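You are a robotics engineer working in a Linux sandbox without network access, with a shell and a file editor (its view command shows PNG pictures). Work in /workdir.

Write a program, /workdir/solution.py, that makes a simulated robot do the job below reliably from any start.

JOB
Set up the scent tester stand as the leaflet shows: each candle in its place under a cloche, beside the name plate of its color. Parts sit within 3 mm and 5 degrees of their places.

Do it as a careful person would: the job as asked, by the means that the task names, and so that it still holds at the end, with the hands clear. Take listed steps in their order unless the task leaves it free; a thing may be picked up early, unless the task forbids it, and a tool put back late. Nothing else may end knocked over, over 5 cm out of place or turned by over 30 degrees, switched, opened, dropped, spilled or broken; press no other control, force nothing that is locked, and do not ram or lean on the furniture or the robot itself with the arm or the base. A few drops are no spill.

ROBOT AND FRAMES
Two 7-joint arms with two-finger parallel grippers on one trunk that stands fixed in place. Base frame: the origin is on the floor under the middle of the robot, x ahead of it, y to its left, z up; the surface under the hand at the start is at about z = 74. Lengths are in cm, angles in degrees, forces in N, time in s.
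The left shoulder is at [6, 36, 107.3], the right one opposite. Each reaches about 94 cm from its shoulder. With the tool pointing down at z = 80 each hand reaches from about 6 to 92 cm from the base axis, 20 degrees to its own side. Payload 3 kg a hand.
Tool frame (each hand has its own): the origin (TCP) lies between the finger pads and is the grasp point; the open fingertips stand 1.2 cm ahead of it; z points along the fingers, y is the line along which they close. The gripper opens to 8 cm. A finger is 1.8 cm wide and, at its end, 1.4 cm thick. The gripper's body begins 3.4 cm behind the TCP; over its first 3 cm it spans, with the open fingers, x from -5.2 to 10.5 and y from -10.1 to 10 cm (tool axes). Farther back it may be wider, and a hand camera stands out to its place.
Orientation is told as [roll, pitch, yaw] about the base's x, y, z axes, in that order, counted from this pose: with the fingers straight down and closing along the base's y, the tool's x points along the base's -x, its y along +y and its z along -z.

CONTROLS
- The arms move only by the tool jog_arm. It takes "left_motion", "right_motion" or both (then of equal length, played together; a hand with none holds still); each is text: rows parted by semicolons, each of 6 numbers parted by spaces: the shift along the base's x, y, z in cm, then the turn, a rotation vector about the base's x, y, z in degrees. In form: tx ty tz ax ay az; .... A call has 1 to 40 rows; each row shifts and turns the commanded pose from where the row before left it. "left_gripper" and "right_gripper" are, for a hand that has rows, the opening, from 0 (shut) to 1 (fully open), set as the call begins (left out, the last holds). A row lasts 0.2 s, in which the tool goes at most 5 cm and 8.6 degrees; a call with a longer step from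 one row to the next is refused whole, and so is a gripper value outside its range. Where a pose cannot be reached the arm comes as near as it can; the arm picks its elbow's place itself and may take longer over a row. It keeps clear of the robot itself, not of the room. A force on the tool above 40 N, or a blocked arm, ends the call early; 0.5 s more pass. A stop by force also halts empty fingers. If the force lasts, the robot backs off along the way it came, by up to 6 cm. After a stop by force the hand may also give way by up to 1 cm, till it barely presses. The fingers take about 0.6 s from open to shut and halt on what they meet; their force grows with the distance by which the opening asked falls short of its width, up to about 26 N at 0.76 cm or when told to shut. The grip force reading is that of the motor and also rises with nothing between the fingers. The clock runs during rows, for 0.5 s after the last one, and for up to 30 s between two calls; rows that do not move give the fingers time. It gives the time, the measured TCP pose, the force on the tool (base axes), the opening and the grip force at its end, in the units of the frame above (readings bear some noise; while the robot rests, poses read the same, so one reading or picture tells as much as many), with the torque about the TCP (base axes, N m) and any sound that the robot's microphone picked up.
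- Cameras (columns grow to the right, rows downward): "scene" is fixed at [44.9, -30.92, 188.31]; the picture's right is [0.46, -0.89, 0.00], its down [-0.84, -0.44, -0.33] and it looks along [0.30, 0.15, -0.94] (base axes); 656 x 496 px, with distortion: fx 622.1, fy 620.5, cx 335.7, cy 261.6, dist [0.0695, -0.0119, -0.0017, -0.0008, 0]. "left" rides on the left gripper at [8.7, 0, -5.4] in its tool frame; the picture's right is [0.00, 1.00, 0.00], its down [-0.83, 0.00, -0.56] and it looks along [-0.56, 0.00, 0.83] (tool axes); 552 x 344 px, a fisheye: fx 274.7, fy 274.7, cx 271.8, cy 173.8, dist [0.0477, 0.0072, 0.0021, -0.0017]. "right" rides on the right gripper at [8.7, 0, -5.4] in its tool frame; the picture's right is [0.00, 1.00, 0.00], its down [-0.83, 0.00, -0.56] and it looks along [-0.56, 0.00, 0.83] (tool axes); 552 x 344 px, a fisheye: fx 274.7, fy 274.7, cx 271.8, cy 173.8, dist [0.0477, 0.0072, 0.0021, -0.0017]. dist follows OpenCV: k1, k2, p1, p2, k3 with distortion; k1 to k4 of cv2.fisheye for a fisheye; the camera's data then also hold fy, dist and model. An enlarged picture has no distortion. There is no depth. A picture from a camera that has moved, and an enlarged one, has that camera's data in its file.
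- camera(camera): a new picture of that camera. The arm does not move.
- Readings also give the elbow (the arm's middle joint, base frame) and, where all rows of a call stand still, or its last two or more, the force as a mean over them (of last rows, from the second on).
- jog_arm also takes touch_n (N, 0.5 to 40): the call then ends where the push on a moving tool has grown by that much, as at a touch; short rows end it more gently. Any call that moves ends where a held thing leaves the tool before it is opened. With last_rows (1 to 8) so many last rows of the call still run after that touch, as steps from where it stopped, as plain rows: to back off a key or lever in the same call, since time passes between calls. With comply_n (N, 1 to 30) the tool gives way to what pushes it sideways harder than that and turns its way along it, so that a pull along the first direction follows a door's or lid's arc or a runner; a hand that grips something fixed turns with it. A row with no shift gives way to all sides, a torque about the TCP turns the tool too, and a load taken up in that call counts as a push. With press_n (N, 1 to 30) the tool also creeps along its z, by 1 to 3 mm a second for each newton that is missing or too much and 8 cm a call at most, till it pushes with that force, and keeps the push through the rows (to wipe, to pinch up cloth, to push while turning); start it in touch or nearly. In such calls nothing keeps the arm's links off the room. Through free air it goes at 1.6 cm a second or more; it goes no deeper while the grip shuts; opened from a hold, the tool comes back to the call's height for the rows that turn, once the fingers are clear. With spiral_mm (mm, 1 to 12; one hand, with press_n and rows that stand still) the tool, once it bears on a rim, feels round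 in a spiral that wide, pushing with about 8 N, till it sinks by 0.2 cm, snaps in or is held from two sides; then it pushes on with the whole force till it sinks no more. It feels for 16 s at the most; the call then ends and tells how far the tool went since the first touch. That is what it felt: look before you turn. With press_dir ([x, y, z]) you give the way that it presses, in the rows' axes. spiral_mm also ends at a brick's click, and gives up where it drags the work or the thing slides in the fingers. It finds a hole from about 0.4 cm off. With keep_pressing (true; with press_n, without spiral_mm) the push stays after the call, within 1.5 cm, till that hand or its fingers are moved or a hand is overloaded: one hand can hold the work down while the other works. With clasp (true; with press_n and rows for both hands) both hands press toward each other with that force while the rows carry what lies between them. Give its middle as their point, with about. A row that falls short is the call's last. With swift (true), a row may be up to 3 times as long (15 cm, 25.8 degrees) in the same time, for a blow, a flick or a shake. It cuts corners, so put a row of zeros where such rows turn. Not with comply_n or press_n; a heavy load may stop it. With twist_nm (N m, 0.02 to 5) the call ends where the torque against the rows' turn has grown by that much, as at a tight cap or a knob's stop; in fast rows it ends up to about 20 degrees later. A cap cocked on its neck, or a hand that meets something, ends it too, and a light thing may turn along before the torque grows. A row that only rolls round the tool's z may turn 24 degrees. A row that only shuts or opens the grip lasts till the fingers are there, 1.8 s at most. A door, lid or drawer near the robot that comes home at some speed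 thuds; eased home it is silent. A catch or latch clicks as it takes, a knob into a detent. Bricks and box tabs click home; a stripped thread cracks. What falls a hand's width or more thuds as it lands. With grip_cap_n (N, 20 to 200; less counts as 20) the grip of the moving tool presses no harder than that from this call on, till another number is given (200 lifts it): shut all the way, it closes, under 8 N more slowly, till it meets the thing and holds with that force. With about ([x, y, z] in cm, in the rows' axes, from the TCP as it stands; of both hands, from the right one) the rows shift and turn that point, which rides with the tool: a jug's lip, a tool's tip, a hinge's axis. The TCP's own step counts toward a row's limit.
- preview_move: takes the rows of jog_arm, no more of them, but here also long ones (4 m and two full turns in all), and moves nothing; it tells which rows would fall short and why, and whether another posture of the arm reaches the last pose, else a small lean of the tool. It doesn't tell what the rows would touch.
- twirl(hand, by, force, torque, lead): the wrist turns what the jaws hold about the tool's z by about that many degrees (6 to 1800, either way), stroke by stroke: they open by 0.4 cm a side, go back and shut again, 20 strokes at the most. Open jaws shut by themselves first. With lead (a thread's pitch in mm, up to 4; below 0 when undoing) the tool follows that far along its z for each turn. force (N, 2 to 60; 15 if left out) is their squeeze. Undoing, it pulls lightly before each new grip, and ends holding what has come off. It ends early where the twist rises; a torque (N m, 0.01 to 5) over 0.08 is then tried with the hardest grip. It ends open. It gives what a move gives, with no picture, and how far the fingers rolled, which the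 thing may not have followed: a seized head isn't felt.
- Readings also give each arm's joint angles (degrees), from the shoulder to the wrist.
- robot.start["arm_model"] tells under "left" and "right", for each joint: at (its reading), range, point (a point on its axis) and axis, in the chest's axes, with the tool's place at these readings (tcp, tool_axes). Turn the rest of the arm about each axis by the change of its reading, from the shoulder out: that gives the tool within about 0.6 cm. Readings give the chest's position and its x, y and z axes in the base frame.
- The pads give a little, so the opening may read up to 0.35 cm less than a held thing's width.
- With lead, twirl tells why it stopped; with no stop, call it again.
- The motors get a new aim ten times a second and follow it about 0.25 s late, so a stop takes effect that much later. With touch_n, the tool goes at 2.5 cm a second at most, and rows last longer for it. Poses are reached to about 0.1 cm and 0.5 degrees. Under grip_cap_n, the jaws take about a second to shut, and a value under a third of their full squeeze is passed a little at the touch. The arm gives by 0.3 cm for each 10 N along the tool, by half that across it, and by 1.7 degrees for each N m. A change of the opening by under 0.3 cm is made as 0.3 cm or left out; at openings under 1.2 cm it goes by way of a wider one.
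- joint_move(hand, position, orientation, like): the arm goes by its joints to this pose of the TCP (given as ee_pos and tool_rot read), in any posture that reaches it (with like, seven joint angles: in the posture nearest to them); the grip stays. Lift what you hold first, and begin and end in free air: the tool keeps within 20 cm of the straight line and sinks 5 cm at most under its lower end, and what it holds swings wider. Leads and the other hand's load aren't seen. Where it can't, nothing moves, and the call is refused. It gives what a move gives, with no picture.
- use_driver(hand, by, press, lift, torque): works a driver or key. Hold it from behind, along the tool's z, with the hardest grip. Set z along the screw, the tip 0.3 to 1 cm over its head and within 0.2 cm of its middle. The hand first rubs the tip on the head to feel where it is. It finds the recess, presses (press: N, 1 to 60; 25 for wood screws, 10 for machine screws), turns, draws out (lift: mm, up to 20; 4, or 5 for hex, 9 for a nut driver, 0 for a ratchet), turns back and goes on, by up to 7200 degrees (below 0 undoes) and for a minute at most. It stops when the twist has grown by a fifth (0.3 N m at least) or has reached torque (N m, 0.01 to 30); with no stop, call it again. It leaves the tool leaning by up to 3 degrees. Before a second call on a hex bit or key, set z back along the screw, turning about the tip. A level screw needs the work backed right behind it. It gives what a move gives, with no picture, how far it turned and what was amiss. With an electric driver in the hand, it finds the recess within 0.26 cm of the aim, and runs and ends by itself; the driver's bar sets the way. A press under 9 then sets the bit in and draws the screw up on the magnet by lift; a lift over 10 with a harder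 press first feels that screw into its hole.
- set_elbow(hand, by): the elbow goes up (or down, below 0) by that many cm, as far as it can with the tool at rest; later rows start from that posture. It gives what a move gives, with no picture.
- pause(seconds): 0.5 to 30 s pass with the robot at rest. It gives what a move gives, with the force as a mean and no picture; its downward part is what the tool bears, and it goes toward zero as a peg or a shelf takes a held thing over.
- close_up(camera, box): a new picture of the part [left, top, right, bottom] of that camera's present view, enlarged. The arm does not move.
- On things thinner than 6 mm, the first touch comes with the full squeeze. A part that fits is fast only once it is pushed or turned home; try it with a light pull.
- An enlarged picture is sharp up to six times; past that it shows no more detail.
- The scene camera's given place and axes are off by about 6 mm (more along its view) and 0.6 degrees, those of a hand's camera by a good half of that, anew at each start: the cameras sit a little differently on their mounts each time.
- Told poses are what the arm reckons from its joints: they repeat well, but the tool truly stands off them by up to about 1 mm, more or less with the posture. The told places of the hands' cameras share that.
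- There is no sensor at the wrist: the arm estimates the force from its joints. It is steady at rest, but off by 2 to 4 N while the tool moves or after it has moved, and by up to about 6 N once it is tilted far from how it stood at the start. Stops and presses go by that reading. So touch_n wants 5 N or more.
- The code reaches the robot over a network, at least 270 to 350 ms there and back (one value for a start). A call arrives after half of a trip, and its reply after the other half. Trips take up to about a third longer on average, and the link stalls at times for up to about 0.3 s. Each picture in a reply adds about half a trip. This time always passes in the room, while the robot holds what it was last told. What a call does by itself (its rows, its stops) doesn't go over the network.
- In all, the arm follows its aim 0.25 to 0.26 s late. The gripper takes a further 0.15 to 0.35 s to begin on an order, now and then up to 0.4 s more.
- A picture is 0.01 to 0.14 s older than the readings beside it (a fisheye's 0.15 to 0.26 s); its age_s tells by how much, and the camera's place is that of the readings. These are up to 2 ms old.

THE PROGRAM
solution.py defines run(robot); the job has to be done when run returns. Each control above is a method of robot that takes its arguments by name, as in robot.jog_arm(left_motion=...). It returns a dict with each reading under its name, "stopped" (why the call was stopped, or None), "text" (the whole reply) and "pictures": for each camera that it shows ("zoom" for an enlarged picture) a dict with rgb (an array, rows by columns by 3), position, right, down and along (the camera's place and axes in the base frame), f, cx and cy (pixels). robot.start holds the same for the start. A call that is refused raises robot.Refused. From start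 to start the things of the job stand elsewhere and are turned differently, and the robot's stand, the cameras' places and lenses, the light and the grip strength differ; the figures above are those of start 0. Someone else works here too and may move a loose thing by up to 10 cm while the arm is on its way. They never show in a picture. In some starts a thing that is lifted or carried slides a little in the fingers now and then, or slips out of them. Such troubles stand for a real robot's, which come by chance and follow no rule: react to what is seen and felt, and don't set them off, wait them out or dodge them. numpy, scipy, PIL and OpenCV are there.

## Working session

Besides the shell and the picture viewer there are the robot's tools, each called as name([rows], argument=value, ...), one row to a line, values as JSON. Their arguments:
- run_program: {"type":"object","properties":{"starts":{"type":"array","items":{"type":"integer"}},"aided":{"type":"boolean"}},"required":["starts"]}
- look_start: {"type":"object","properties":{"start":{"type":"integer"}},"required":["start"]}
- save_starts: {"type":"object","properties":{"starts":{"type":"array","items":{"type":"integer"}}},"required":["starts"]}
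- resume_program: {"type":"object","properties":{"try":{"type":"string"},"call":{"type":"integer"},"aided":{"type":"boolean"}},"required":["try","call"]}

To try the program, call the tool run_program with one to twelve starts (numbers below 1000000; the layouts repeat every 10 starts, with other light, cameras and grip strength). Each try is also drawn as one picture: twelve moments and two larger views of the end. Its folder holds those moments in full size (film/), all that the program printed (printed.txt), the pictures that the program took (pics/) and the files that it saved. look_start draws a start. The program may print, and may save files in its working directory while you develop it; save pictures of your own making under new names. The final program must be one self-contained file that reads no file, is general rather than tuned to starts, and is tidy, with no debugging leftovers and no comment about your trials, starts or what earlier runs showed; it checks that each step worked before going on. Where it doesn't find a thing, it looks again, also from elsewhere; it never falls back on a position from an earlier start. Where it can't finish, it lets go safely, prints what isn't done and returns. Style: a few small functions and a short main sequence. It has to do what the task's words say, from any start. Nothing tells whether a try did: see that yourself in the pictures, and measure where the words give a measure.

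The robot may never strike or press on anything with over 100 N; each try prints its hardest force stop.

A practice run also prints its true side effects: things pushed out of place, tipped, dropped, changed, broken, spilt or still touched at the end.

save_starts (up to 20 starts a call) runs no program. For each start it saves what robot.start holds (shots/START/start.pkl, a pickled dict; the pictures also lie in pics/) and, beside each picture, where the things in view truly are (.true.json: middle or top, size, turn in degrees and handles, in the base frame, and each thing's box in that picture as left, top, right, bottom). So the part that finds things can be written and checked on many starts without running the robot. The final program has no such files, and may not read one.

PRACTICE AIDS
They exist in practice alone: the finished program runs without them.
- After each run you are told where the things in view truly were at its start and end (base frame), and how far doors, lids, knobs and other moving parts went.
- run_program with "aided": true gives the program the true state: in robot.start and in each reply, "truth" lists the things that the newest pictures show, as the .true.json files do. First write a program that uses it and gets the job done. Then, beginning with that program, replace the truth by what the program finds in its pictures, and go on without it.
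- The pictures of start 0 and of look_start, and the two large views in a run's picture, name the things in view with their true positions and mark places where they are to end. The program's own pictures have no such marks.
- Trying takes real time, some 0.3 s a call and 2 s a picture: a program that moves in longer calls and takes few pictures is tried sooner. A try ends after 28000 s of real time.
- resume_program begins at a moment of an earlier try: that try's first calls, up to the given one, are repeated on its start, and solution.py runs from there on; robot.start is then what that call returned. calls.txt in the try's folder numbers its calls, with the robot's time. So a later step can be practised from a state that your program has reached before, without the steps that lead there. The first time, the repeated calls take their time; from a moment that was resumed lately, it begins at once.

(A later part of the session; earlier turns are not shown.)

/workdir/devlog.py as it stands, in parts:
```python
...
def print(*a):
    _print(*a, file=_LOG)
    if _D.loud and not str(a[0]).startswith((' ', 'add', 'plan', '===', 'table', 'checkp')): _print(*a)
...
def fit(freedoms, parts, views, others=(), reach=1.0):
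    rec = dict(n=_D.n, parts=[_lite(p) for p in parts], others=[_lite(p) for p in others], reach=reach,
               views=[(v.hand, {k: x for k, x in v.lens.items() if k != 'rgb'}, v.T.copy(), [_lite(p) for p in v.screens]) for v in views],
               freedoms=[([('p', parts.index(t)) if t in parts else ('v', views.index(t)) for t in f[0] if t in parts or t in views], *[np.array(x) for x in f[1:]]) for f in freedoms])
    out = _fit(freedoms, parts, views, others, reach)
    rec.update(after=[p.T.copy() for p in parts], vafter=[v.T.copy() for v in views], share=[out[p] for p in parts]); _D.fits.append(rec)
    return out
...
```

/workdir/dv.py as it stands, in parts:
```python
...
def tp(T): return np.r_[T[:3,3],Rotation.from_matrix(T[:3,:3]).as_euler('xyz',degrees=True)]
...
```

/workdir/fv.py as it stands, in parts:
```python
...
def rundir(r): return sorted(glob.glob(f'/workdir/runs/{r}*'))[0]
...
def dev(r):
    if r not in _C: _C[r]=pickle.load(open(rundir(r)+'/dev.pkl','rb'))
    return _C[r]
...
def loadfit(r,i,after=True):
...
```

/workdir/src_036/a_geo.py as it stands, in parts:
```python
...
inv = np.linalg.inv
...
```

run_program(starts=[240,241,242,243,244,245,246,247,248,249], aided=true)

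```text
start 240: the program ran to its end; ended at 1312 s after 491 calls; force stops 0; side effects: none; picture: runs/038_start240/film.png
truly, at the start (base frame, cm): walnut stand base middle [71.8, -13.9, 74.8], turned -93.0 degrees; stepped side middle [75.4, -49.3, 83.5], turned -90.0 degrees; stepped side middle [75.4, -55.7, 83.5], turned -90.0 degrees; tester tier middle [78.2, 20.3, 74.6], turned -4.0 degrees; tester tier middle [82.9, 33.9, 74.6], turned 175.0 degrees; header board middle [90.9, -14.0, 76.9], turned -90.0 degrees; purple tester candle middle [75.0, 9.0, 75.2], turned -95.0 degrees; glass cloche middle [62.0, -33.4, 77.2], turned -96.0 degrees; purple name plate middle [79.3, 5.5, 76.6], turned -90.0 degrees; green tester candle middle [61.3, 12.2, 75.2], turned -40.0 degrees; glass cloche middle [58.4, -42.0, 77.2], turned -83.0 degrees; green name plate middle [84.5, 5.5, 76.6], turned -90.0 degrees; yellow tester candle middle [66.7, 4.9, 75.2], turned 14.0 degrees; glass cloche middle [80.8, -37.5, 77.2], turned -81.0 degrees; yellow name plate middle [79.3, 12.1, 76.6], turned -90.0 degrees; pink tester candle middle [60.7, 4.5, 75.2], turned 89.0 degrees
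truly, at the end (base frame, cm): walnut stand base middle [66.8, -13.9, 74.8], turned -91.0 degrees; stepped side middle [69.2, -2.0, 83.5], turned -91.0 degrees; stepped side middle [68.8, -26.0, 83.5], turned -91.0 degrees; tester tier middle [63.9, -14.0, 79.1], turned -91.0 degrees; tester tier middle [70.7, -14.0, 83.9], turned 89.0 degrees; header board middle [75.5, -14.1, 91.7], turned -91.0 degrees; purple tester candle middle [64.1, -5.7, 80.3], turned -157.0 degrees; glass cloche middle [64.1, -5.6, 82.9], turned -97.0 degrees; purple name plate middle [64.0, -11.2, 80.9], turned -91.0 degrees; green tester candle middle [63.8, -22.2, 80.3], turned -55.0 degrees; glass cloche middle [70.9, -5.7, 87.7], turned -83.0 degrees; green name plate middle [63.9, -16.8, 80.9], turned -91.0 degrees; yellow tester candle middle [70.9, -5.7, 85.1], turned 43.0 degrees; glass cloche middle [70.5, -22.3, 87.7], turned -67.0 degrees; yellow name plate middle [70.8, -11.2, 85.7], turned -90.0 degrees; pink tester candle middle [70.5, -22.2, 85.1], turned 162.0 degrees
The stand is set up.
END worst [(0.18, 'tier', 0), (0.16, 'purple name', 0), (0.16, 'green name', 0)] 15 tilt 0

start 241: the program ran to its end; ended at 1444 s after 521 calls; force stops 1, the hardest at 40 N; side effects: none; picture: runs/038_start241/film.png
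truly, at the start (base frame, cm): walnut stand base middle [75.7, -10.0, 74.8], turned -89.0 degrees; stepped side middle [75.4, -44.3, 83.5], turned -90.0 degrees; stepped side middle [75.4, -50.7, 83.5], turned -90.0 degrees; tester tier middle [72.4, 25.2, 74.6], turned 2.0 degrees; tester tier middle [81.9, 43.3, 74.6], turned 32.0 degrees; header board middle [90.9, -9.0, 76.9], turned -90.0 degrees; purple tester candle middle [74.9, 17.1, 75.2], turned -79.0 degrees; glass cloche middle [59.2, -27.6, 77.2], turned 176.0 degrees; purple name plate middle [79.3, 10.5, 76.6], turned -90.0 degrees; green tester candle middle [69.0, 17.4, 75.2], turned -178.0 degrees; glass cloche middle [62.8, -35.5, 77.2], turned -49.0 degrees; green name plate middle [84.5, 10.5, 76.6], turned -90.0 degrees; yellow tester candle middle [71.1, 8.6, 75.2], turned -44.0 degrees; glass cloche middle [85.9, -30.6, 77.2], turned -108.0 degrees; yellow name plate middle [79.3, 17.1, 76.6], turned -90.0 degrees; pink tester candle middle [60.1, 7.6, 75.2], turned 98.0 degrees
truly, at the end (base frame, cm): walnut stand base middle [66.8, -9.9, 74.8], turned -89.0 degrees; stepped side middle [68.7, 2.1, 83.5], turned -89.0 degrees; stepped side middle [69.1, -21.9, 83.5], turned -89.0 degrees; tester tier middle [63.9, -10.1, 79.1], turned -89.0 degrees; tester tier middle [70.6, -9.9, 83.9], turned -89.0 degrees; header board middle [75.4, -9.8, 91.7], turned -89.0 degrees; purple tester candle middle [63.8, -1.7, 80.3], turned -93.0 degrees; glass cloche middle [64.1, -18.4, 82.9], turned 177.0 degrees; purple name plate middle [63.9, -7.3, 80.9], turned -89.0 degrees; green tester candle middle [64.0, -18.4, 80.3], turned -130.0 degrees; glass cloche middle [63.8, -1.7, 82.9], turned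 -18.0 degrees; green name plate middle [64.0, -12.9, 80.9], turned -90.0 degrees; yellow tester candle middle [70.5, -1.6, 85.1], turned 3.0 degrees; glass cloche middle [70.6, -18.2, 87.7], turned -136.0 degrees; yellow name plate middle [70.6, -7.1, 85.7], turned -90.0 degrees; pink tester candle middle [70.8, -18.2, 85.1], turned -171.0 degrees
Trying again: the fingers met something at the tier.
The stand is set up.
END worst [(0.28, 'cloche', 0), (0.21, 'header', 0), (0.21, 'green tester', 0)] 15 tilt 0

start 242: the program ran to its end; ended at 1482 s after 519 calls; force stops 0; side effects: none; picture: runs/038_start242/film.png
truly, at the start (base frame, cm): walnut stand base middle [75.5, -9.4, 74.8], turned -85.0 degrees; stepped side middle [75.4, -44.3, 83.5], turned -90.0 degrees; stepped side middle [75.4, -50.7, 83.5], turned -90.0 degrees; tester tier middle [76.5, 25.4, 74.6], turned 3.0 degrees; tester tier middle [75.3, 41.0, 74.6], turned 29.0 degrees; header board middle [90.9, -9.0, 76.9], turned -90.0 degrees; purple tester candle middle [73.4, 15.4, 75.2], turned -103.0 degrees; glass cloche middle [59.0, -25.2, 77.2], turned 2.0 degrees; purple name plate middle [79.3, 10.5, 76.6], turned -90.0 degrees; green tester candle middle [62.7, 14.9, 75.2], turned -103.0 degrees; glass cloche middle [61.7, -37.4, 77.2], turned 156.0 degrees; green name plate middle [84.5, 10.5, 76.6], turned -90.0 degrees; yellow tester candle middle [72.1, 9.4, 75.2], turned 7.0 degrees; glass cloche middle [86.5, -28.8, 77.2], turned -87.0 degrees; yellow name plate middle [79.3, 17.1, 76.6], turned -90.0 degrees; pink tester candle middle [56.5, 7.8, 75.2], turned 91.0 degrees
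truly, at the end (base frame, cm): walnut stand base middle [66.6, -9.3, 74.8], turned -89.0 degrees; stepped side middle [68.7, 2.7, 83.5], turned -89.0 degrees; stepped side middle [69.0, -21.3, 83.5], turned -89.0 degrees; tester tier middle [63.8, -9.4, 79.1], turned -89.0 degrees; tester tier middle [70.6, -9.2, 83.9], turned -89.0 degrees; header board middle [75.3, -9.2, 91.7], turned -89.0 degrees; purple tester candle middle [63.7, -1.2, 80.3], turned -87.0 degrees; glass cloche middle [63.9, -17.7, 82.9], turned -27.0 degrees; purple name plate middle [63.7, -6.6, 80.9], turned -89.0 degrees; green tester candle middle [63.9, -17.7, 80.3], turned -107.0 degrees; glass cloche middle [70.6, -17.5, 87.7], turned 172.0 degrees; green name plate middle [63.8, -12.2, 80.9], turned -90.0 degrees; yellow tester candle middle [70.5, -1.0, 85.1], turned 52.0 degrees; glass cloche middle [63.7, -1.1, 82.9], turned -101.0 degrees; yellow name plate middle [70.7, -6.5, 85.7], turned -89.0 degrees; pink tester candle middle [70.6, -17.5, 85.1], turned -178.0 degrees
Trying again: the fingers missed the green candle.
The stand is set up.
END worst [(0.24, 'yellow name', 7), (0.16, 'purple tester', 0), (0.14, 'yellow tester', 0)] 15 tilt 7

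start 243: the program ran to its end; ended at 1395 s after 505 calls; force stops 0; side effects: none; picture: runs/038_start243/film.png
truly, at the start (base frame, cm): walnut stand base middle [72.8, -15.5, 74.8], turned -90.0 degrees; stepped side middle [75.4, -49.3, 83.5], turned -90.0 degrees; stepped side middle [75.4, -55.7, 83.5], turned -90.0 degrees; tester tier middle [77.4, 21.6, 74.6], turned 1.0 degrees; tester tier middle [78.0, 37.5, 74.6], turned 9.0 degrees; header board middle [90.9, -14.0, 76.9], turned -90.0 degrees; purple tester candle middle [74.3, 11.8, 75.2], turned -135.0 degrees; glass cloche middle [66.1, -34.3, 77.2], turned 90.0 degrees; purple name plate middle [79.3, 5.5, 76.6], turned -90.0 degrees; green tester candle middle [60.8, 9.0, 75.2], turned -2.0 degrees; glass cloche middle [61.5, -45.0, 77.2], turned 96.0 degrees; green name plate middle [84.5, 5.5, 76.6], turned -90.0 degrees; yellow tester candle middle [71.2, 2.6, 75.2], turned -112.0 degrees; glass cloche middle [83.1, -35.6, 77.2], turned -99.0 degrees; yellow name plate middle [79.3, 12.1, 76.6], turned -90.0 degrees; pink tester candle middle [60.4, 2.3, 75.2], turned 175.0 degrees
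truly, at the end (base frame, cm): walnut stand base middle [66.7, -15.5, 74.8], turned -90.0 degrees; stepped side middle [69.0, -3.5, 83.5], turned -90.0 degrees; stepped side middle [68.8, -27.5, 83.5], turned -90.0 degrees; tester tier middle [63.9, -15.5, 79.1], turned -91.0 degrees; tester tier middle [70.6, -15.5, 83.9], turned -91.0 degrees; header board middle [75.4, -15.5, 91.7], turned -91.0 degrees; purple tester candle middle [64.1, -7.2, 80.3], turned -152.0 degrees; glass cloche middle [63.9, -23.8, 82.9], turned 75.0 degrees; purple name plate middle [64.0, -12.8, 80.9], turned -91.0 degrees; green tester candle middle [63.8, -23.8, 80.3], turned -17.0 degrees; glass cloche middle [70.7, -7.2, 87.7], turned 110.0 degrees; green name plate middle [63.9, -18.3, 80.9], turned -91.0 degrees; yellow tester candle middle [70.7, -7.1, 85.1], turned -65.0 degrees; glass cloche middle [70.5, -23.7, 87.7], turned -87.0 degrees; yellow name plate middle [70.6, -12.7, 85.7], turned -91.0 degrees; pink tester candle middle [70.5, -23.8, 85.1], turned -97.0 degrees
Trying again: the yellow plate is not in the fingers.
The stand is set up.
END worst [(0.2, 'purple tester', 0), (0.16, 'cloche', 0), (0.14, 'purple name', 0)] 15 tilt 0

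start 244: the program ran to its end; ended at 1458 s after 526 calls; force stops 0; side effects: none; picture: runs/038_start244/film.png
truly, at the start (base frame, cm): walnut stand base middle [74.7, -14.0, 74.8], turned -90.0 degrees; stepped side middle [75.4, -49.3, 83.5], turned -90.0 degrees; stepped side middle [75.4, -55.7, 83.5], turned -90.0 degrees; tester tier middle [76.3, 22.3, 74.6], turned 4.0 degrees; tester tier middle [70.9, 32.8, 74.6], turned -3.0 degrees; header board middle [90.9, -14.0, 76.9], turned -90.0 degrees; purple tester candle middle [71.9, 13.0, 75.2], turned -96.0 degrees; glass cloche middle [64.1, -35.6, 77.2], turned -95.0 degrees; purple name plate middle [79.3, 5.5, 76.6], turned -90.0 degrees; green tester candle middle [62.5, 12.2, 75.2], turned -55.0 degrees; glass cloche middle [62.5, -43.3, 77.2], turned -19.0 degrees; green name plate middle [84.5, 5.5, 76.6], turned -90.0 degrees; yellow tester candle middle [69.4, 4.5, 75.2], turned -74.0 degrees; glass cloche middle [74.3, -33.3, 77.2], turned -88.0 degrees; yellow name plate middle [79.3, 12.1, 76.6], turned -90.0 degrees; pink tester candle middle [60.9, 4.5, 75.2], turned -161.0 degrees
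truly, at the end (base frame, cm): walnut stand base middle [66.8, -13.7, 74.8], turned -90.0 degrees; stepped side middle [69.1, -1.8, 83.5], turned -90.0 degrees; stepped side middle [68.9, -25.8, 83.5], turned -90.0 degrees; tester tier middle [64.0, -13.7, 79.1], turned -91.0 degrees; tester tier middle [70.8, -13.8, 83.9], turned -90.0 degrees; header board middle [75.5, -13.8, 91.7], turned -90.0 degrees; purple tester candle middle [64.1, -5.4, 80.3], turned -111.0 degrees; glass cloche middle [64.2, -5.4, 82.9], turned -66.0 degrees; purple name plate middle [64.0, -11.0, 80.9], turned -91.0 degrees; green tester candle middle [63.9, -22.1, 80.3], turned -72.0 degrees; glass cloche middle [70.8, -5.6, 87.7], turned -19.0 degrees; green name plate middle [64.0, -16.6, 80.9], turned -91.0 degrees; yellow tester candle middle [70.9, -5.6, 85.1], turned -29.0 degrees; glass cloche middle [64.1, -22.1, 82.9], turned -148.0 degrees; yellow name plate middle [70.8, -11.1, 85.7], turned -91.0 degrees; pink tester candle middle [70.8, -22.1, 85.1], turned -88.0 degrees
Trying again: the tier is not in the fingers.
The stand is set up.
END worst [(0.27, 'yellow tester', 0), (0.22, 'yellow name', 0), (0.22, 'cloche', 0)] 15 tilt 0

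start 245: the program ran to its end; ended at 1416 s after 529 calls; force stops 0; side effects: none; picture: runs/038_start245/film.png
truly, at the start (base frame, cm): walnut stand base middle [74.7, -9.0, 74.8], turned -90.0 degrees; stepped side middle [75.4, -44.3, 83.5], turned -90.0 degrees; stepped side middle [75.4, -50.7, 83.5], turned -90.0 degrees; tester tier middle [76.9, 25.7, 74.6], turned 4.0 degrees; tester tier middle [73.1, 40.1, 74.6], turned -171.0 degrees; header board middle [90.9, -9.0, 76.9], turned -90.0 degrees; purple tester candle middle [72.3, 16.6, 75.2], turned -81.0 degrees; glass cloche middle [64.0, -28.8, 77.2], turned -178.0 degrees; purple name plate middle [79.3, 10.5, 76.6], turned -90.0 degrees; green tester candle middle [61.5, 17.3, 75.2], turned -78.0 degrees; glass cloche middle [61.0, -41.0, 77.2], turned 120.0 degrees; green name plate middle [84.5, 10.5, 76.6], turned -90.0 degrees; yellow tester candle middle [70.9, 8.6, 75.2], turned -88.0 degrees; glass cloche middle [73.1, -27.9, 77.2], turned 40.0 degrees; yellow name plate middle [79.3, 17.1, 76.6], turned -90.0 degrees; pink tester candle middle [62.9, 10.2, 75.2], turned -36.0 degrees
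truly, at the end (base frame, cm): walnut stand base middle [66.7, -9.2, 74.8], turned -90.0 degrees; stepped side middle [68.9, 2.8, 83.5], turned -90.0 degrees; stepped side middle [68.9, -21.2, 83.5], turned -90.0 degrees; tester tier middle [64.0, -9.2, 79.1], turned -90.0 degrees; tester tier middle [70.7, -9.2, 83.9], turned 90.0 degrees; header board middle [75.4, -9.1, 91.7], turned -90.0 degrees; purple tester candle middle [64.0, -0.9, 80.3], turned -95.0 degrees; glass cloche middle [64.0, -17.5, 82.9], turned -163.0 degrees; purple name plate middle [64.0, -6.4, 80.9], turned -90.0 degrees; green tester candle middle [63.9, -17.5, 80.3], turned -92.0 degrees; glass cloche middle [70.7, -17.6, 87.7], turned 135.0 degrees; green name plate middle [64.0, -12.0, 80.9], turned -90.0 degrees; yellow tester candle middle [70.6, -1.0, 85.1], turned -43.0 degrees; glass cloche middle [64.0, -0.9, 82.9], turned -2.0 degrees; yellow name plate middle [70.6, -6.5, 85.7], turned -90.0 degrees; pink tester candle middle [70.6, -17.6, 85.1], turned 22.0 degrees
The stand is set up.
END worst [(0.14, 'header', 0), (0.14, 'cloche', 0), (0.11, 'cloche', 0)] 15 tilt 0

start 246: the program ran to its end; ended at 1443 s after 526 calls; force stops 0; side effects: none; picture: runs/038_start246/film.png
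truly, at the start (base frame, cm): walnut stand base middle [74.7, -9.0, 74.8], turned -90.0 degrees; stepped side middle [75.4, -44.3, 83.5], turned -90.0 degrees; stepped side middle [75.4, -50.7, 83.5], turned -90.0 degrees; tester tier middle [81.1, 28.5, 74.6], turned -2.0 degrees; tester tier middle [82.2, 44.5, 74.6], turned 153.0 degrees; header board middle [90.9, -9.0, 76.9], turned -90.0 degrees; purple tester candle middle [70.7, 17.4, 75.2], turned 72.0 degrees; glass cloche middle [59.1, -23.8, 77.2], turned -102.0 degrees; purple name plate middle [79.3, 10.5, 76.6], turned -90.0 degrees; green tester candle middle [61.3, 19.2, 75.2], turned -44.0 degrees; glass cloche middle [66.9, -35.4, 77.2], turned -83.0 degrees; green name plate middle [84.5, 10.5, 76.6], turned -90.0 degrees; yellow tester candle middle [65.4, 8.9, 75.2], turned 177.0 degrees; glass cloche middle [78.2, -27.5, 77.2], turned 176.0 degrees; yellow name plate middle [79.3, 17.1, 76.6], turned -90.0 degrees; pink tester candle middle [59.4, 1.1, 75.2], turned 32.0 degrees
truly, at the end (base frame, cm): walnut stand base middle [66.9, -9.0, 74.8], turned -90.0 degrees; stepped side middle [69.1, 3.0, 83.5], turned -90.0 degrees; stepped side middle [69.2, -21.0, 83.5], turned -90.0 degrees; tester tier middle [64.2, -9.0, 79.1], turned -90.0 degrees; tester tier middle [70.9, -9.0, 83.9], turned 90.0 degrees; header board middle [75.7, -8.9, 91.7], turned -90.0 degrees; purple tester candle middle [64.0, -0.7, 80.3], turned 57.0 degrees; glass cloche middle [64.1, -0.7, 82.9], turned -87.0 degrees; purple name plate middle [64.2, -6.2, 80.9], turned -90.0 degrees; green tester candle middle [64.3, -17.3, 80.3], turned -59.0 degrees; glass cloche middle [71.0, -17.4, 87.7], turned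 -67.0 degrees; green name plate middle [64.2, -11.8, 80.9], turned -90.0 degrees; yellow tester candle middle [70.8, -0.8, 85.1], turned -153.0 degrees; glass cloche middle [64.2, -17.3, 82.9], turned 41.0 degrees; yellow name plate middle [70.8, -6.3, 85.7], turned -90.0 degrees; pink tester candle middle [70.9, -17.3, 85.1], turned 31.0 degrees
The stand is set up.
END worst [(0.21, 'cloche', 0), (0.2, 'green tester', 0), (0.11, 'cloche', 0)] 15 tilt 0

start 247: the program ran to its end; ended at 1355 s after 496 calls; force stops 0; side effects: none; picture: runs/038_start247/film.png
truly, at the start (base frame, cm): walnut stand base middle [74.7, -19.0, 74.8], turned -90.0 degrees; stepped side middle [75.4, -54.3, 83.5], turned -90.0 degrees; stepped side middle [75.4, -60.7, 83.5], turned -90.0 degrees; tester tier middle [74.4, 15.2, 74.6], turned 0.0 degrees; tester tier middle [74.6, 32.4, 74.6], turned -146.0 degrees; header board middle [90.9, -19.0, 76.9], turned -90.0 degrees; purple tester candle middle [64.8, 8.3, 75.2], turned -91.0 degrees; glass cloche middle [60.0, -38.5, 77.2], turned 99.0 degrees; purple name plate middle [79.3, 0.5, 76.6], turned -90.0 degrees; green tester candle middle [59.3, 6.4, 75.2], turned 176.0 degrees; glass cloche middle [59.9, -48.6, 77.2], turned -177.0 degrees; green name plate middle [84.5, 0.5, 76.6], turned -90.0 degrees; yellow tester candle middle [74.5, 3.7, 75.2], turned -107.0 degrees; glass cloche middle [81.7, -38.1, 77.2], turned -95.0 degrees; yellow name plate middle [79.3, 7.1, 76.6], turned -90.0 degrees; pink tester candle middle [62.2, -0.5, 75.2], turned -39.0 degrees
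truly, at the end (base frame, cm): walnut stand base middle [66.8, -19.1, 74.8], turned -91.0 degrees; stepped side middle [69.1, -7.1, 83.5], turned -90.0 degrees; stepped side middle [68.9, -31.1, 83.5], turned -90.0 degrees; tester tier middle [64.0, -19.1, 79.1], turned -90.0 degrees; tester tier middle [70.7, -19.1, 83.9], turned 89.0 degrees; header board middle [75.5, -19.2, 91.7], turned -91.0 degrees; purple tester candle middle [64.1, -10.9, 80.3], turned -91.0 degrees; glass cloche middle [63.9, -27.4, 82.9], turned 114.0 degrees; purple name plate middle [63.9, -16.4, 80.9], turned -90.0 degrees; green tester candle middle [63.9, -27.5, 80.3], turned 161.0 degrees; glass cloche middle [70.8, -10.8, 87.7], turned -161.0 degrees; green name plate middle [63.9, -22.0, 80.9], turned -91.0 degrees; yellow tester candle middle [70.8, -10.8, 85.1], turned -107.0 degrees; glass cloche middle [64.1, -10.8, 82.9], turned -66.0 degrees; yellow name plate middle [70.7, -16.3, 85.7], turned -90.0 degrees; pink tester candle middle [70.6, -27.4, 85.1], turned 21.0 degrees
The stand is set up.
END worst [(0.21, 'purple name', 0), (0.16, 'green tester', 0), (0.16, 'green name', 0)] 15 tilt 0

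start 248: the program ran to its end; ended at 1488 s after 535 calls; force stops 0; side effects: none; picture: runs/038_start248/film.png
truly, at the start (base frame, cm): walnut stand base middle [70.2, -17.6, 74.8], turned 174.0 degrees; stepped side middle [75.4, -54.3, 83.5], turned -90.0 degrees; stepped side middle [75.4, -60.7, 83.5], turned -90.0 degrees; tester tier middle [74.7, 16.3, 74.6], turned 1.0 degrees; tester tier middle [83.4, 29.9, 74.6], turned -171.0 degrees; header board middle [90.9, -19.0, 76.9], turned -90.0 degrees; purple tester candle middle [73.0, 8.3, 75.2], turned -179.0 degrees; glass cloche middle [62.3, -39.9, 77.2], turned 6.0 degrees; purple name plate middle [79.3, 0.5, 76.6], turned -90.0 degrees; green tester candle middle [65.5, 3.2, 75.2], turned -115.0 degrees; glass cloche middle [61.4, -55.8, 77.2], turned 116.0 degrees; green name plate middle [84.5, 0.5, 76.6], turned -90.0 degrees; yellow tester candle middle [72.3, -0.2, 75.2], turned -95.0 degrees; glass cloche middle [81.5, -37.2, 77.2], turned -87.0 degrees; yellow name plate middle [79.3, 7.1, 76.6], turned -90.0 degrees; pink tester candle middle [59.0, 1.0, 75.2], turned -104.0 degrees
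truly, at the end (base frame, cm): walnut stand base middle [66.7, -20.5, 74.8], turned -92.0 degrees; stepped side middle [69.4, -8.5, 83.5], turned -92.0 degrees; stepped side middle [68.6, -32.5, 83.5], turned -92.0 degrees; tester tier middle [64.0, -20.4, 79.1], turned -92.0 degrees; tester tier middle [70.7, -20.6, 83.9], turned 88.0 degrees; header board middle [75.5, -20.8, 91.7], turned -92.0 degrees; purple tester candle middle [64.3, -12.1, 80.3], turned 164.0 degrees; glass cloche middle [63.7, -28.7, 82.9], turned 20.0 degrees; purple name plate middle [64.1, -17.7, 80.9], turned -92.0 degrees; green tester candle middle [63.8, -28.7, 80.3], turned -132.0 degrees; glass cloche middle [71.0, -12.3, 87.7], turned 131.0 degrees; green name plate middle [63.9, -23.2, 80.9], turned -92.0 degrees; yellow tester candle middle [71.0, -12.3, 85.1], turned -52.0 degrees; glass cloche middle [64.3, -12.1, 82.9], turned -58.0 degrees; yellow name plate middle [70.8, -17.8, 85.7], turned -92.0 degrees; pink tester candle middle [70.5, -28.9, 85.1], turned -75.0 degrees
Trying again: the fingers missed the base's well.
The stand is set up.
END worst [(0.19, 'green tester', 0), (0.17, 'pink tester', 0), (0.14, 'stepped', 0)] 15 tilt 0

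start 249: the program ran to its end; ended at 1114 s after 388 calls; force stops 1, the hardest at 61 N; side effects: none; picture: runs/038_start249/film.png
truly, at the start (base frame, cm): walnut stand base middle [75.6, -14.5, 74.8], turned -88.0 degrees; stepped side middle [75.4, -49.3, 83.5], turned -90.0 degrees; stepped side middle [75.4, -55.7, 83.5], turned -90.0 degrees; tester tier middle [74.4, 20.2, 74.6], turned 0.0 degrees; tester tier middle [73.4, 32.5, 74.6], turned -175.0 degrees; header board middle [90.9, -14.0, 76.9], turned -90.0 degrees; purple tester candle middle [66.8, 12.5, 75.2], turned -75.0 degrees; glass cloche middle [59.5, -30.0, 77.2], turned 178.0 degrees; purple name plate middle [79.3, 5.5, 76.6], turned -90.0 degrees; green tester candle middle [60.5, 13.0, 75.2], turned -163.0 degrees; glass cloche middle [61.6, -38.9, 77.2], turned 79.0 degrees; green name plate middle [84.5, 5.5, 76.6], turned -90.0 degrees; yellow tester candle middle [65.0, 6.2, 75.2], turned -101.0 degrees; glass cloche middle [75.1, -34.7, 77.2], turned -75.0 degrees; yellow name plate middle [79.3, 12.1, 76.6], turned -90.0 degrees; pink tester candle middle [71.3, 6.0, 75.2], turned -67.0 degrees
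truly, at the end (base frame, cm): walnut stand base middle [66.8, -14.5, 74.8], turned -90.0 degrees; stepped side middle [68.9, -2.5, 83.5], turned -89.0 degrees; stepped side middle [69.1, -26.5, 83.5], turned -90.0 degrees; tester tier middle [64.0, -14.5, 79.1], turned -90.0 degrees; tester tier middle [70.6, -14.5, 83.9], turned 90.0 degrees; header board middle [86.9, -14.3, 74.3], turned -90.0 degrees; purple tester candle middle [66.8, 12.5, 75.2], turned -75.0 degrees; glass cloche middle [59.1, -48.7, 77.2], turned 164.0 degrees; purple name plate middle [79.3, 5.5, 76.6], turned -90.0 degrees; green tester candle middle [60.5, 13.0, 75.2], turned -163.0 degrees; glass cloche middle [61.6, -38.9, 77.2], turned 79.0 degrees; green name plate middle [84.5, 5.5, 76.6], turned -90.0 degrees; yellow tester candle middle [65.0, 6.2, 75.2], turned -101.0 degrees; glass cloche middle [75.1, -34.7, 77.2], turned -75.0 degrees; yellow name plate middle [79.3, 12.1, 76.6], turned -90.0 degrees; pink tester candle middle [71.3, 6.0, 75.2], turned -67.0 degrees
Trying again: the header is not in the fingers.
Trying again: the header is not where it was.
Trying again: the header is not where it was.
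Trying again: the header is not where it was.
Trying again: there was no room to take the header.
Trying again: there was no room to take the header.
Trying again: there was no room to take the header.
Trying again: there was no room to take the header.
Trying again: there was no room to take the header.
Trying again: there was no room to take the header.
Trying again: there was no room to take the header.
Not finished: the header could not be moved. In place: base, side, side, tier, tier.
END worst [(36.33, 'green tester', 0), (30.96, 'green name', 0), (30.46, 'pink tester', 0)] 15 tilt 90
```

```bash
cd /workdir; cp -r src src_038
n=$(grep -n "=== step.*install header" runs/038_start249/log.txt | cut -d: -f1); sed -n "$n,$((n+26))p" runs/038_start249/log.txt | sed 's/  */ /g' | cut -c1-200; echo; n=$(grep -n "=== step.*install yellow plate" runs/038_start242/log.txt | cut -d: -f1); sed -n "$n,$((n+28))p" runs/038_start242/log.txt | sed 's/  */ /g' | grep -v " q [lr] " | cut -c1-200
```

```text
=== step 7 install header call 292 t=844 cpu=202
 err False [-18.86 -0.32 -13.93 -0.01 0.01 0.39]
plan header ->[ 75.51 -14.25 89.37] right cost 1.66 (180.0, 0.6, 0.0, 0.0, 1.0, 1.0, 0.0) tool0 [ 56.65 -14.56 77.64 0.01 0.01 90.53] tool1 [ 75.51 -14.25 91.57 0. 0. 90.14] 0.0s
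 #293 q l [ -8. -2. -12. 120. -1. 62. -21.] at [ 56. 55. 108. 0. 0. 0.]
 #294 q r [ 38. 16. -15. 127. 7. 38. -73.] at [ 57. -15. 90. 0. 0. 91.]
 #295 f113 refit header at [ 55.99 -14.55 75.44 -0.01 -0.01 -90.05] moved [-0.66 0.01 -0.58] sh 0.26
Trying again: the header is not where it was.
 #296 q r [ 12. 8. -45. 110. 6. 65. -35.] at [ 56. -66. 108. 0. 0. 0.]
 #297 q r [ 39. 14. -22. 112. 17. 66. 34.] at [ 58. -15. 98. -0. 15. -25.]
 #299 q r [ 34. 32. -14. 85. 6. 90. -6.] at [ 62. -12. 98. -0. 25. 25.]
 #301 q r [ 34. 9. -9. 120. -8. 57. -50.] at [ 57. -15. 98. 0. 10. 80.]
 #303 q r [ 29. -18. -9. 159. 1. 22. -10.] at [ 46. -20. 98. -0. -18. 30.]
 #305 q r [ 2. 7. -35. 110. 4. 65. -34.] at [ 56. -66. 108. 0. 0. 0.]
 #306 q l [ 17. 12. 15. 106. -4. 63. 34.] at [ 58. 4. 106. 0. 0. 0.]
 #308 q l [ 33. 36. 18. 70. -11. 76. 50.] at [ 58. -15. 106. 0. 0. 0.]
 #310 q l [ -8. -3. -12. 120. -0. 62. -20.] at [ 56. 55. 108. 0. 0. 0.]
 #311 q r [ 26. 3. -4. 116. 0. 60. 23.] at [ 58. -14. 106. 0. 0. 0.]
 #313 q r [ 16. -4. -13. 124. -1. 59. 4.] at [ 58. -33. 106. 0. 0. 0.]
 #315 q r [ 4. 7. -36. 110. 5. 65. -34.] at [ 56. -66. 108. 0. 0. 0.]
 #316 q l [ -3. -3. -6. 124. 0. 60. -9.] at [ 58. 44. 106. 0. 0. 0.]
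 #318 q l [ 7. -2. 6. 122. 0. 59. 13.] at [ 58. 24. 106. 0. 0. 0.]
 #320 q l [ 18. 12. 14. 106. -3. 63. 34.] at [ 58. 4. 106. 0. 0. 0.]
 #322 q l [ 33. 36. 17. 70. -10. 76. 49.] at [ 58. -15. 106. 0. 0. 0.]
 #324 q l [ -8. -2. -13. 120. -1. 62. -20.] at [ 56. 55. 108. 0. 0. 0.]
 #325 q r [ 28. 3. -5. 116. 0. 60. 23.] at [ 58. -14. 106. 0. 0. 0.]
 #327 q r [ 17. -4. -14. 125. -1. 59. 4.] at [ 58. -33. 106. 0. 0. 0.]
 #329 q r [ 7. 0. -24. 120. 0. 60. -17.] at [ 58. -52. 106. 0. 0. 0.]

=== step 11 install yellow plate call 261 t=746 cpu=182
 err False [ 8.99 23.58 -9.21 0. -0.13 0.26]
plan yellow plate ->[70.46 -6.44 83.78] left cost 8.92 (90.0, 4.4, 0.0, 0.0, 3.45, 7.0, 0.7) tool0 [ 79.45 17.14 79.35 0. -10. 0.87] tool1 [70.47 -6.44 88.56 0. -9.87 0.62] 0.2s
 #264 f116 refit yellow plate at [ 79.4 17.16 74.56 -0.01 0. -89.96] moved [-0.05 0.02 -0.84] sh 0.69 dT=[ 0.1 0.06 -0.04] dyaw=0.0 tilt=0
 err True [-0.05 0.02 -0. 0. 0. -0.84]
 #266 jog l [79.45, 17.17, 79.31] F [-1.5, -1.3, -0.3] gap 5.21 0.0
 #267 jog l [79.45, 17.18, 79.32] F [-1.4, -1.1, -0.3] gap 4.31 16.7
 #269 f117 measure yellow plate at [ 79.46 17.09 78.66 0.14 0.1 -90.03] moved [ 0.03 -0.08 0.15 0.2 -0.24 -0.21] sh 0.77 gap 4.31 dT=[ 0.15 -0.01 0.06] dyaw=-0.0 tilt=0
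 way yellow plate foot z [ 5 5 8 13 14 15 15 15 13] 0.7s
 view yellow plate right eye [ 13. -22. 23.] [ 78. -19. 106. -0. -25. 120.]
 #273 f118 measure yellow plate at [ 70.24 -6.44 87.11 -0.64 -0.13 -89.36] moved [-0.2 -0.01 0.09 -0.14 0.68 0.08] sh 0.73 0.64 0.74 gap 4.31 dT=[-0.03 -0.03 0.11] dyaw=-0.4 tilt=0
 err False [-0.25 0. 2.05 -0.14 0.5 0. ]
 #274 jog l [70.64, -6.4, 89.65] F [-0.1, -0.4, 1.0] gap 4.31 17.1
 #276 f119 measure yellow plate at [ 70.5 -6.48 85.03 -0.41 -0.03 -89.44] moved [ 0.02 0.01 -0.03 0.1 -0.23 0.02] sh 0.72 0.59 0.74 gap 4.31 dT=[0.01 0.02 0.13] dyaw=-0.4 tilt=0
 err True [-0.01 -0.06 -0.03 -0.05 0.28 -0.07]
 #278 jog l [70.69, -6.38, 89.11] F [0.3, 0.6, 0.8] gap 4.31 16.6
 #280 f120 measure yellow plate at [ 70.5 -6.46 84.47 -0.54 0.1 -89.36] moved [-0.04 -0. -0.02 0.13 0.13 0.08] sh 0.70 0.64 0.74 gap 4.31 dT=[ 0.02 -0.07 0.17] dyaw=-0.4 tilt=0
 err True [-0. -0.05 0.01 0.11 0.4 0.01]
 #284 f121 measure yellow plate at [ 70.42 -6.42 83.75 0.02 -0.06 -89.31] moved [-0.08 -0.01 -0.01 -0.05 -0.16 0.07] sh 0.80 0.66 0.80 gap 5.21 dT=[-0.08 -0.02 0.05] dyaw=-0.3 tilt=0
 err True [-0.04 -0.01 0.03 -0. -0.11 0.05]
=== step 12 install green candle call 284 t=802 cpu=185
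plan green candle ->[ 63.88 -17.76 79.11] right cost 3.35 (0.0, 3.8, 0.0, 0.0, 1.2, 1.5, 0.0) tool0 [62.74 14.8 76.35 -0.01 -0.01 44.88] tool1 [ 63.87 -17.77 81.51 0.14 -0.15 30.83] 1.4s
 #287 UNWIND left [37.6, -4.7, -57.2, 120.2, -4.4, 62.4, -17.5] -> [7.4, -2.9, -27.9, 120.2, -1.6, 62.5, -19.7]
```

View /workdir/runs/038_start242/film.png

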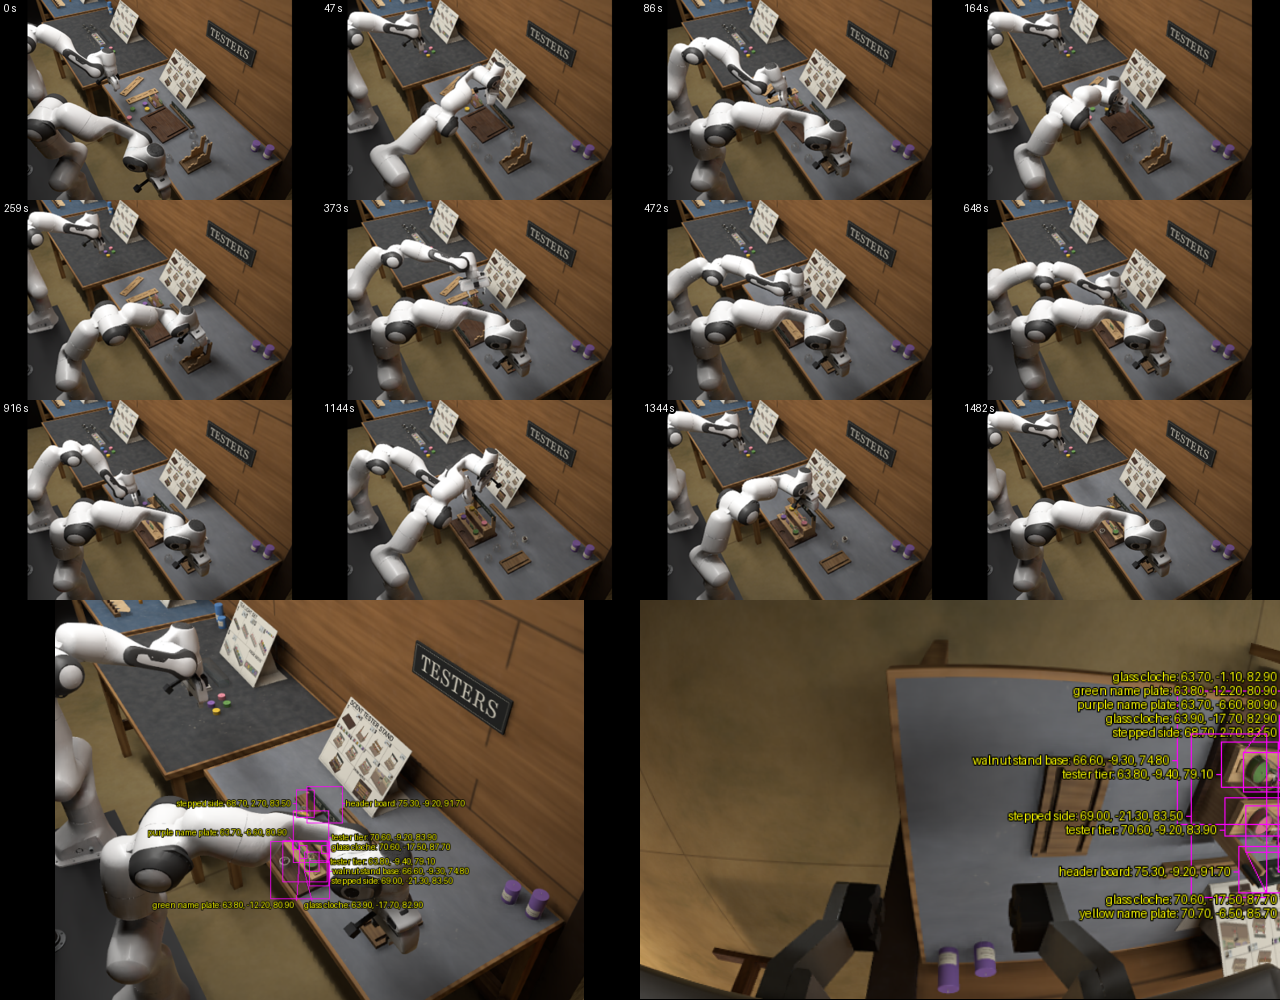

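```bash
cd /workdir && cat > t17.py <<'E'
from fv import *
r=sys.argv[1]; col=sys.argv[2]; D=dev(r); P0=[T for k,c,T in D['ck'][-1]['parts'] if k=='plate' and c==col][0]
L=open(rundir(r)+'/log.txt').read()
import re
for i,f in enumerate(D['fits']):
    if i<int(sys.argv[3]) or len(f['views'])!=2 or len(f['parts'])<2: continue
    fr,P,V,O,_=loadfit(r,i); me=[o for o in O+P if o.kind=='plate' and o.colour==col][0]; O=[o for o in O+P if o is not me]; T0=me.T
    s=fit([([me],np.array([.1,.1,.05,4,1,1]))],[me],V,O,.6)[me]
    print(i,f['n'],P[0].name,'tilt',tp(inv(T0)@me.T)[3].round(1),round(s,2),end=' | ')
E
python t17.py 038_start242 yellow 121; echo; grep "^plan.*\(yellow candle\|pink candle\|cloche\)" runs/038_start242/log.txt | sed 's/  */ /g' | cut -c1-200;  n=$(grep -n "=== step.*put_aside header" runs/038_start249/log.txt | cut -d: -f1); sed -n "$n,$((n+50))p" runs/038_start249/log.txt | sed 's/  */ /g' | grep -v " q [lr] "| cut -c1-200 | head -34
```

```text
121 284 yellow plate tilt 0.1 0.8 | 146 316 green candle tilt -2.8 0.62 | 147 319 green candle tilt 0.2 0.3 | 148 323 green candle tilt 0.0 0.0 | 149 327 green candle tilt -0.8 0.73 | 154 339 purple candle tilt 0.2 0.85 | 155 342 purple candle tilt 0.2 0.85 | 156 346 purple candle tilt 0.2 0.85 | 157 350 purple candle tilt -0.2 0.77 | 161 363 pink candle tilt -0.5 0.74 | 162 366 pink candle tilt -0.7 0.79 | 163 370 pink candle tilt -0.6 0.79 | 164 374 pink candle tilt -0.1 0.77 | 167 386 yellow candle tilt 0.4 0.76 | 168 389 yellow candle tilt -1.5 0.78 | 169 393 yellow candle tilt -5.4 0.77 | 170 397 yellow candle tilt -6.2 0.73 | 175 409 cloche tilt -1.4 0.71 | 176 412 cloche tilt -0.3 0.69 | 177 416 cloche tilt 5.2 0.81 | 178 420 cloche tilt -6.6 0.82 | 182 433 cloche tilt -6.6 0.73 | 183 436 cloche tilt -7.1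 0.76 | 184 440 cloche tilt -6.0 0.84 | 185 444 cloche tilt -6.9 0.74 | 189 456 cloche tilt -7.2 0.6 | 190 459 cloche tilt -6.0 0.77 | 191 463 cloche tilt -6.2 0.81 | 192 467 cloche tilt -6.7 0.76 | 196 479 cloche tilt -6.4 0.73 | 197 482 cloche tilt -7.4 0.79 | 198 486 cloche tilt -4.9 0.73 | 199 490 cloche tilt -6.1 0.68 | 202 503 cup tilt -0.0 0.0 | 203 506 cup tilt -0.0 0.0 | 204 510 cup tilt 0.0 0.0 | 205 514 cup tilt -2.5 0.59 | 
plan cloche ->[ 71. -33.37 73.96] right cost 1.47 (0.0, 1.54, 0.0, 0.0, 4.9, 0.0, 0.0) tool0 [ 59.11 -25.18 80.08 -0. -0.08 14.73] tool1 [ 71. -33.37 80.06 0. 0. 0. ] 0.2s
plan pink candle ->[ 70.57 -17.53 83.96] right cost 4.26 (0.0, 3.8, 0.0, 0.0, 0.7, 0.0, 0.0) tool0 [ 56.58 7.92 76.14 -0.01 -25. -60.1 ] tool1 [ 70.58 -17.53 86.13 0. -24.9 30.48] 0.9s
plan yellow candle ->[70.5 -0.92 83.95] left cost 4.21 (0.0, 3.8, 0.0, 0.0, 0.7, 0.0, 0.0) tool0 [ 72.21 9.45 76.11 0.04 -24.94 -75.24] tool1 [ 70.5 -0.92 86.11 0.06 -24.99 -29.39] 0.4s
plan cloche ->[ 63.82 -17.72 79.85] right cost 1.56 (0.0, 1.54, 0.0, 0.0, 4.9, 0.0, 0.0) tool0 [ 71. -33.37 80.06 0. 0. 30. ] tool1 [ 63.81 -17.72 85.95 -0.08 -0.07 15.71] 0.2s
plan cloche ->[63.74 -1.11 79.75] right cost 2.11 (0.0, 1.54, 0.0, 0.0, 4.9, 0.0, 0.0) tool0 [ 86.62 -28.82 80.2 0.04 -9.97 44.73] tool1 [ 63.72 -1.12 85.98 -0.02 -10.2 30.68] 0.2s
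plan cloche ->[ 70.72 -17.58 84.55] right cost 1.59 (0.0, 1.54, 0.0, 0.0, 4.9, 0.0, 0.0) tool0 [ 61.79 -37.38 80.05 0.01 -0.04 -0.44] tool1 [ 70.71 -17.57 90.65 -0.13 -0.04 15.59] 0.1s
plan cloche ->[70.54 -0.92 84.52] right cost 1.67 (0.0, 1.54, 0.0, 0.0, 4.9, 0.0, 0.0) tool0 [ 82.34 -36.91 80.09 0.05 -0.01 0.97] tool1 [70.52 -0.94 90.62 0.13 -0.21 0.6 ] 0.1s
=== step 2 put_aside header call 59 t=193 cpu=144
plan header ->[ 56.65 -14.56 75.44] right cost 3.74 (0.0, 0.6, 12.2, 0.0, 2.1, 0.0, 0.0) tool0 [ 91.03 -26.23 77.69 21.97 0.01 -90.09] tool1 [ 56.76 -26.76 78.74 -0.01 -0.01 -89.47] 0.0s
 #61 f50 refit header at [ 90.94 -14.15 74.4 -0.03 0.01 -90.26] moved [-0.02 -0.12 -0.17] sh 0.56 dT=[ 0.04 -0.15 -0.2 ] dyaw=-0.3 tilt=0
 err True [-0.02 -0.12 0. 0. -0. -0.17]
 #61 f51 refit cup at [ 85.58 -37.03 73.88 -0.02 -0.02 -89.42] moved [-0.27 0.03 0.21] sh 0.56
 #61 f52 refit cloche at [ 74.98 -34.86 73.86 0. 0.04 -90.06] moved [-0.15 -0.17 0.34] sh 0.55 dT=[-0.12 -0.16 -0.09] dyaw=0.0 tilt=0
 #64 jog r [90.67, -26.34, 77.66] F [-11.1, -1.1, 5.0] gap 1.17 16.8
 #65 jog r [89.14, -26.74, 81.78] F [-0.7, 1.6, 0.4] gap 0.09 0.1
 #65 STOP stopped in row 14 (right hand): the held thing left the tool; the commanded pose is now th [89.14, -26.74, 81.78] [-0.7, 1.6, 0.4]
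Trying again: the header is not in the fingers.
 #103 f58 refit cloche at [ 75.11 -34.7 73.85 0.01 0.04 -90.65] moved [-0.01 -0.02 -0.25] sh 0.44 dT=[ 0.01 -0. -0.1 ] dyaw=0.0 tilt=0
 #103 FOUND header [ 88.54 -14.3 74.42 0.06 -0. -90.06] [0.36, 0.25, 0.49, 0.3, 0.51] dT=[1.43 0. 1.52] dyaw=-0.1 tilt=113
plan header ->[ 56.65 -14.56 75.44] right cost 1.46 (0.0, 0.6, 12.2, 0.0, 2.1, 0.0, 0.0) tool0 [ 88.64 -26.5 77.72 12.06 -0. -90.06] tool1 [ 56.76 -26.76 78.74 -0.01 -0.01 -89.47] 0.0s
 #105 f59 refit header at [ 89.19 -13.86 74.42 0.07 -0. -88.31] moved [0.65 0.44 1.75] sh 0.37 dT=[2.08 0.44 1.52] dyaw=1.7 tilt=113
 err False [ 0.65 0.44 -0. 0. -0.01 1.75]
Trying again: the header is not where it was.
```

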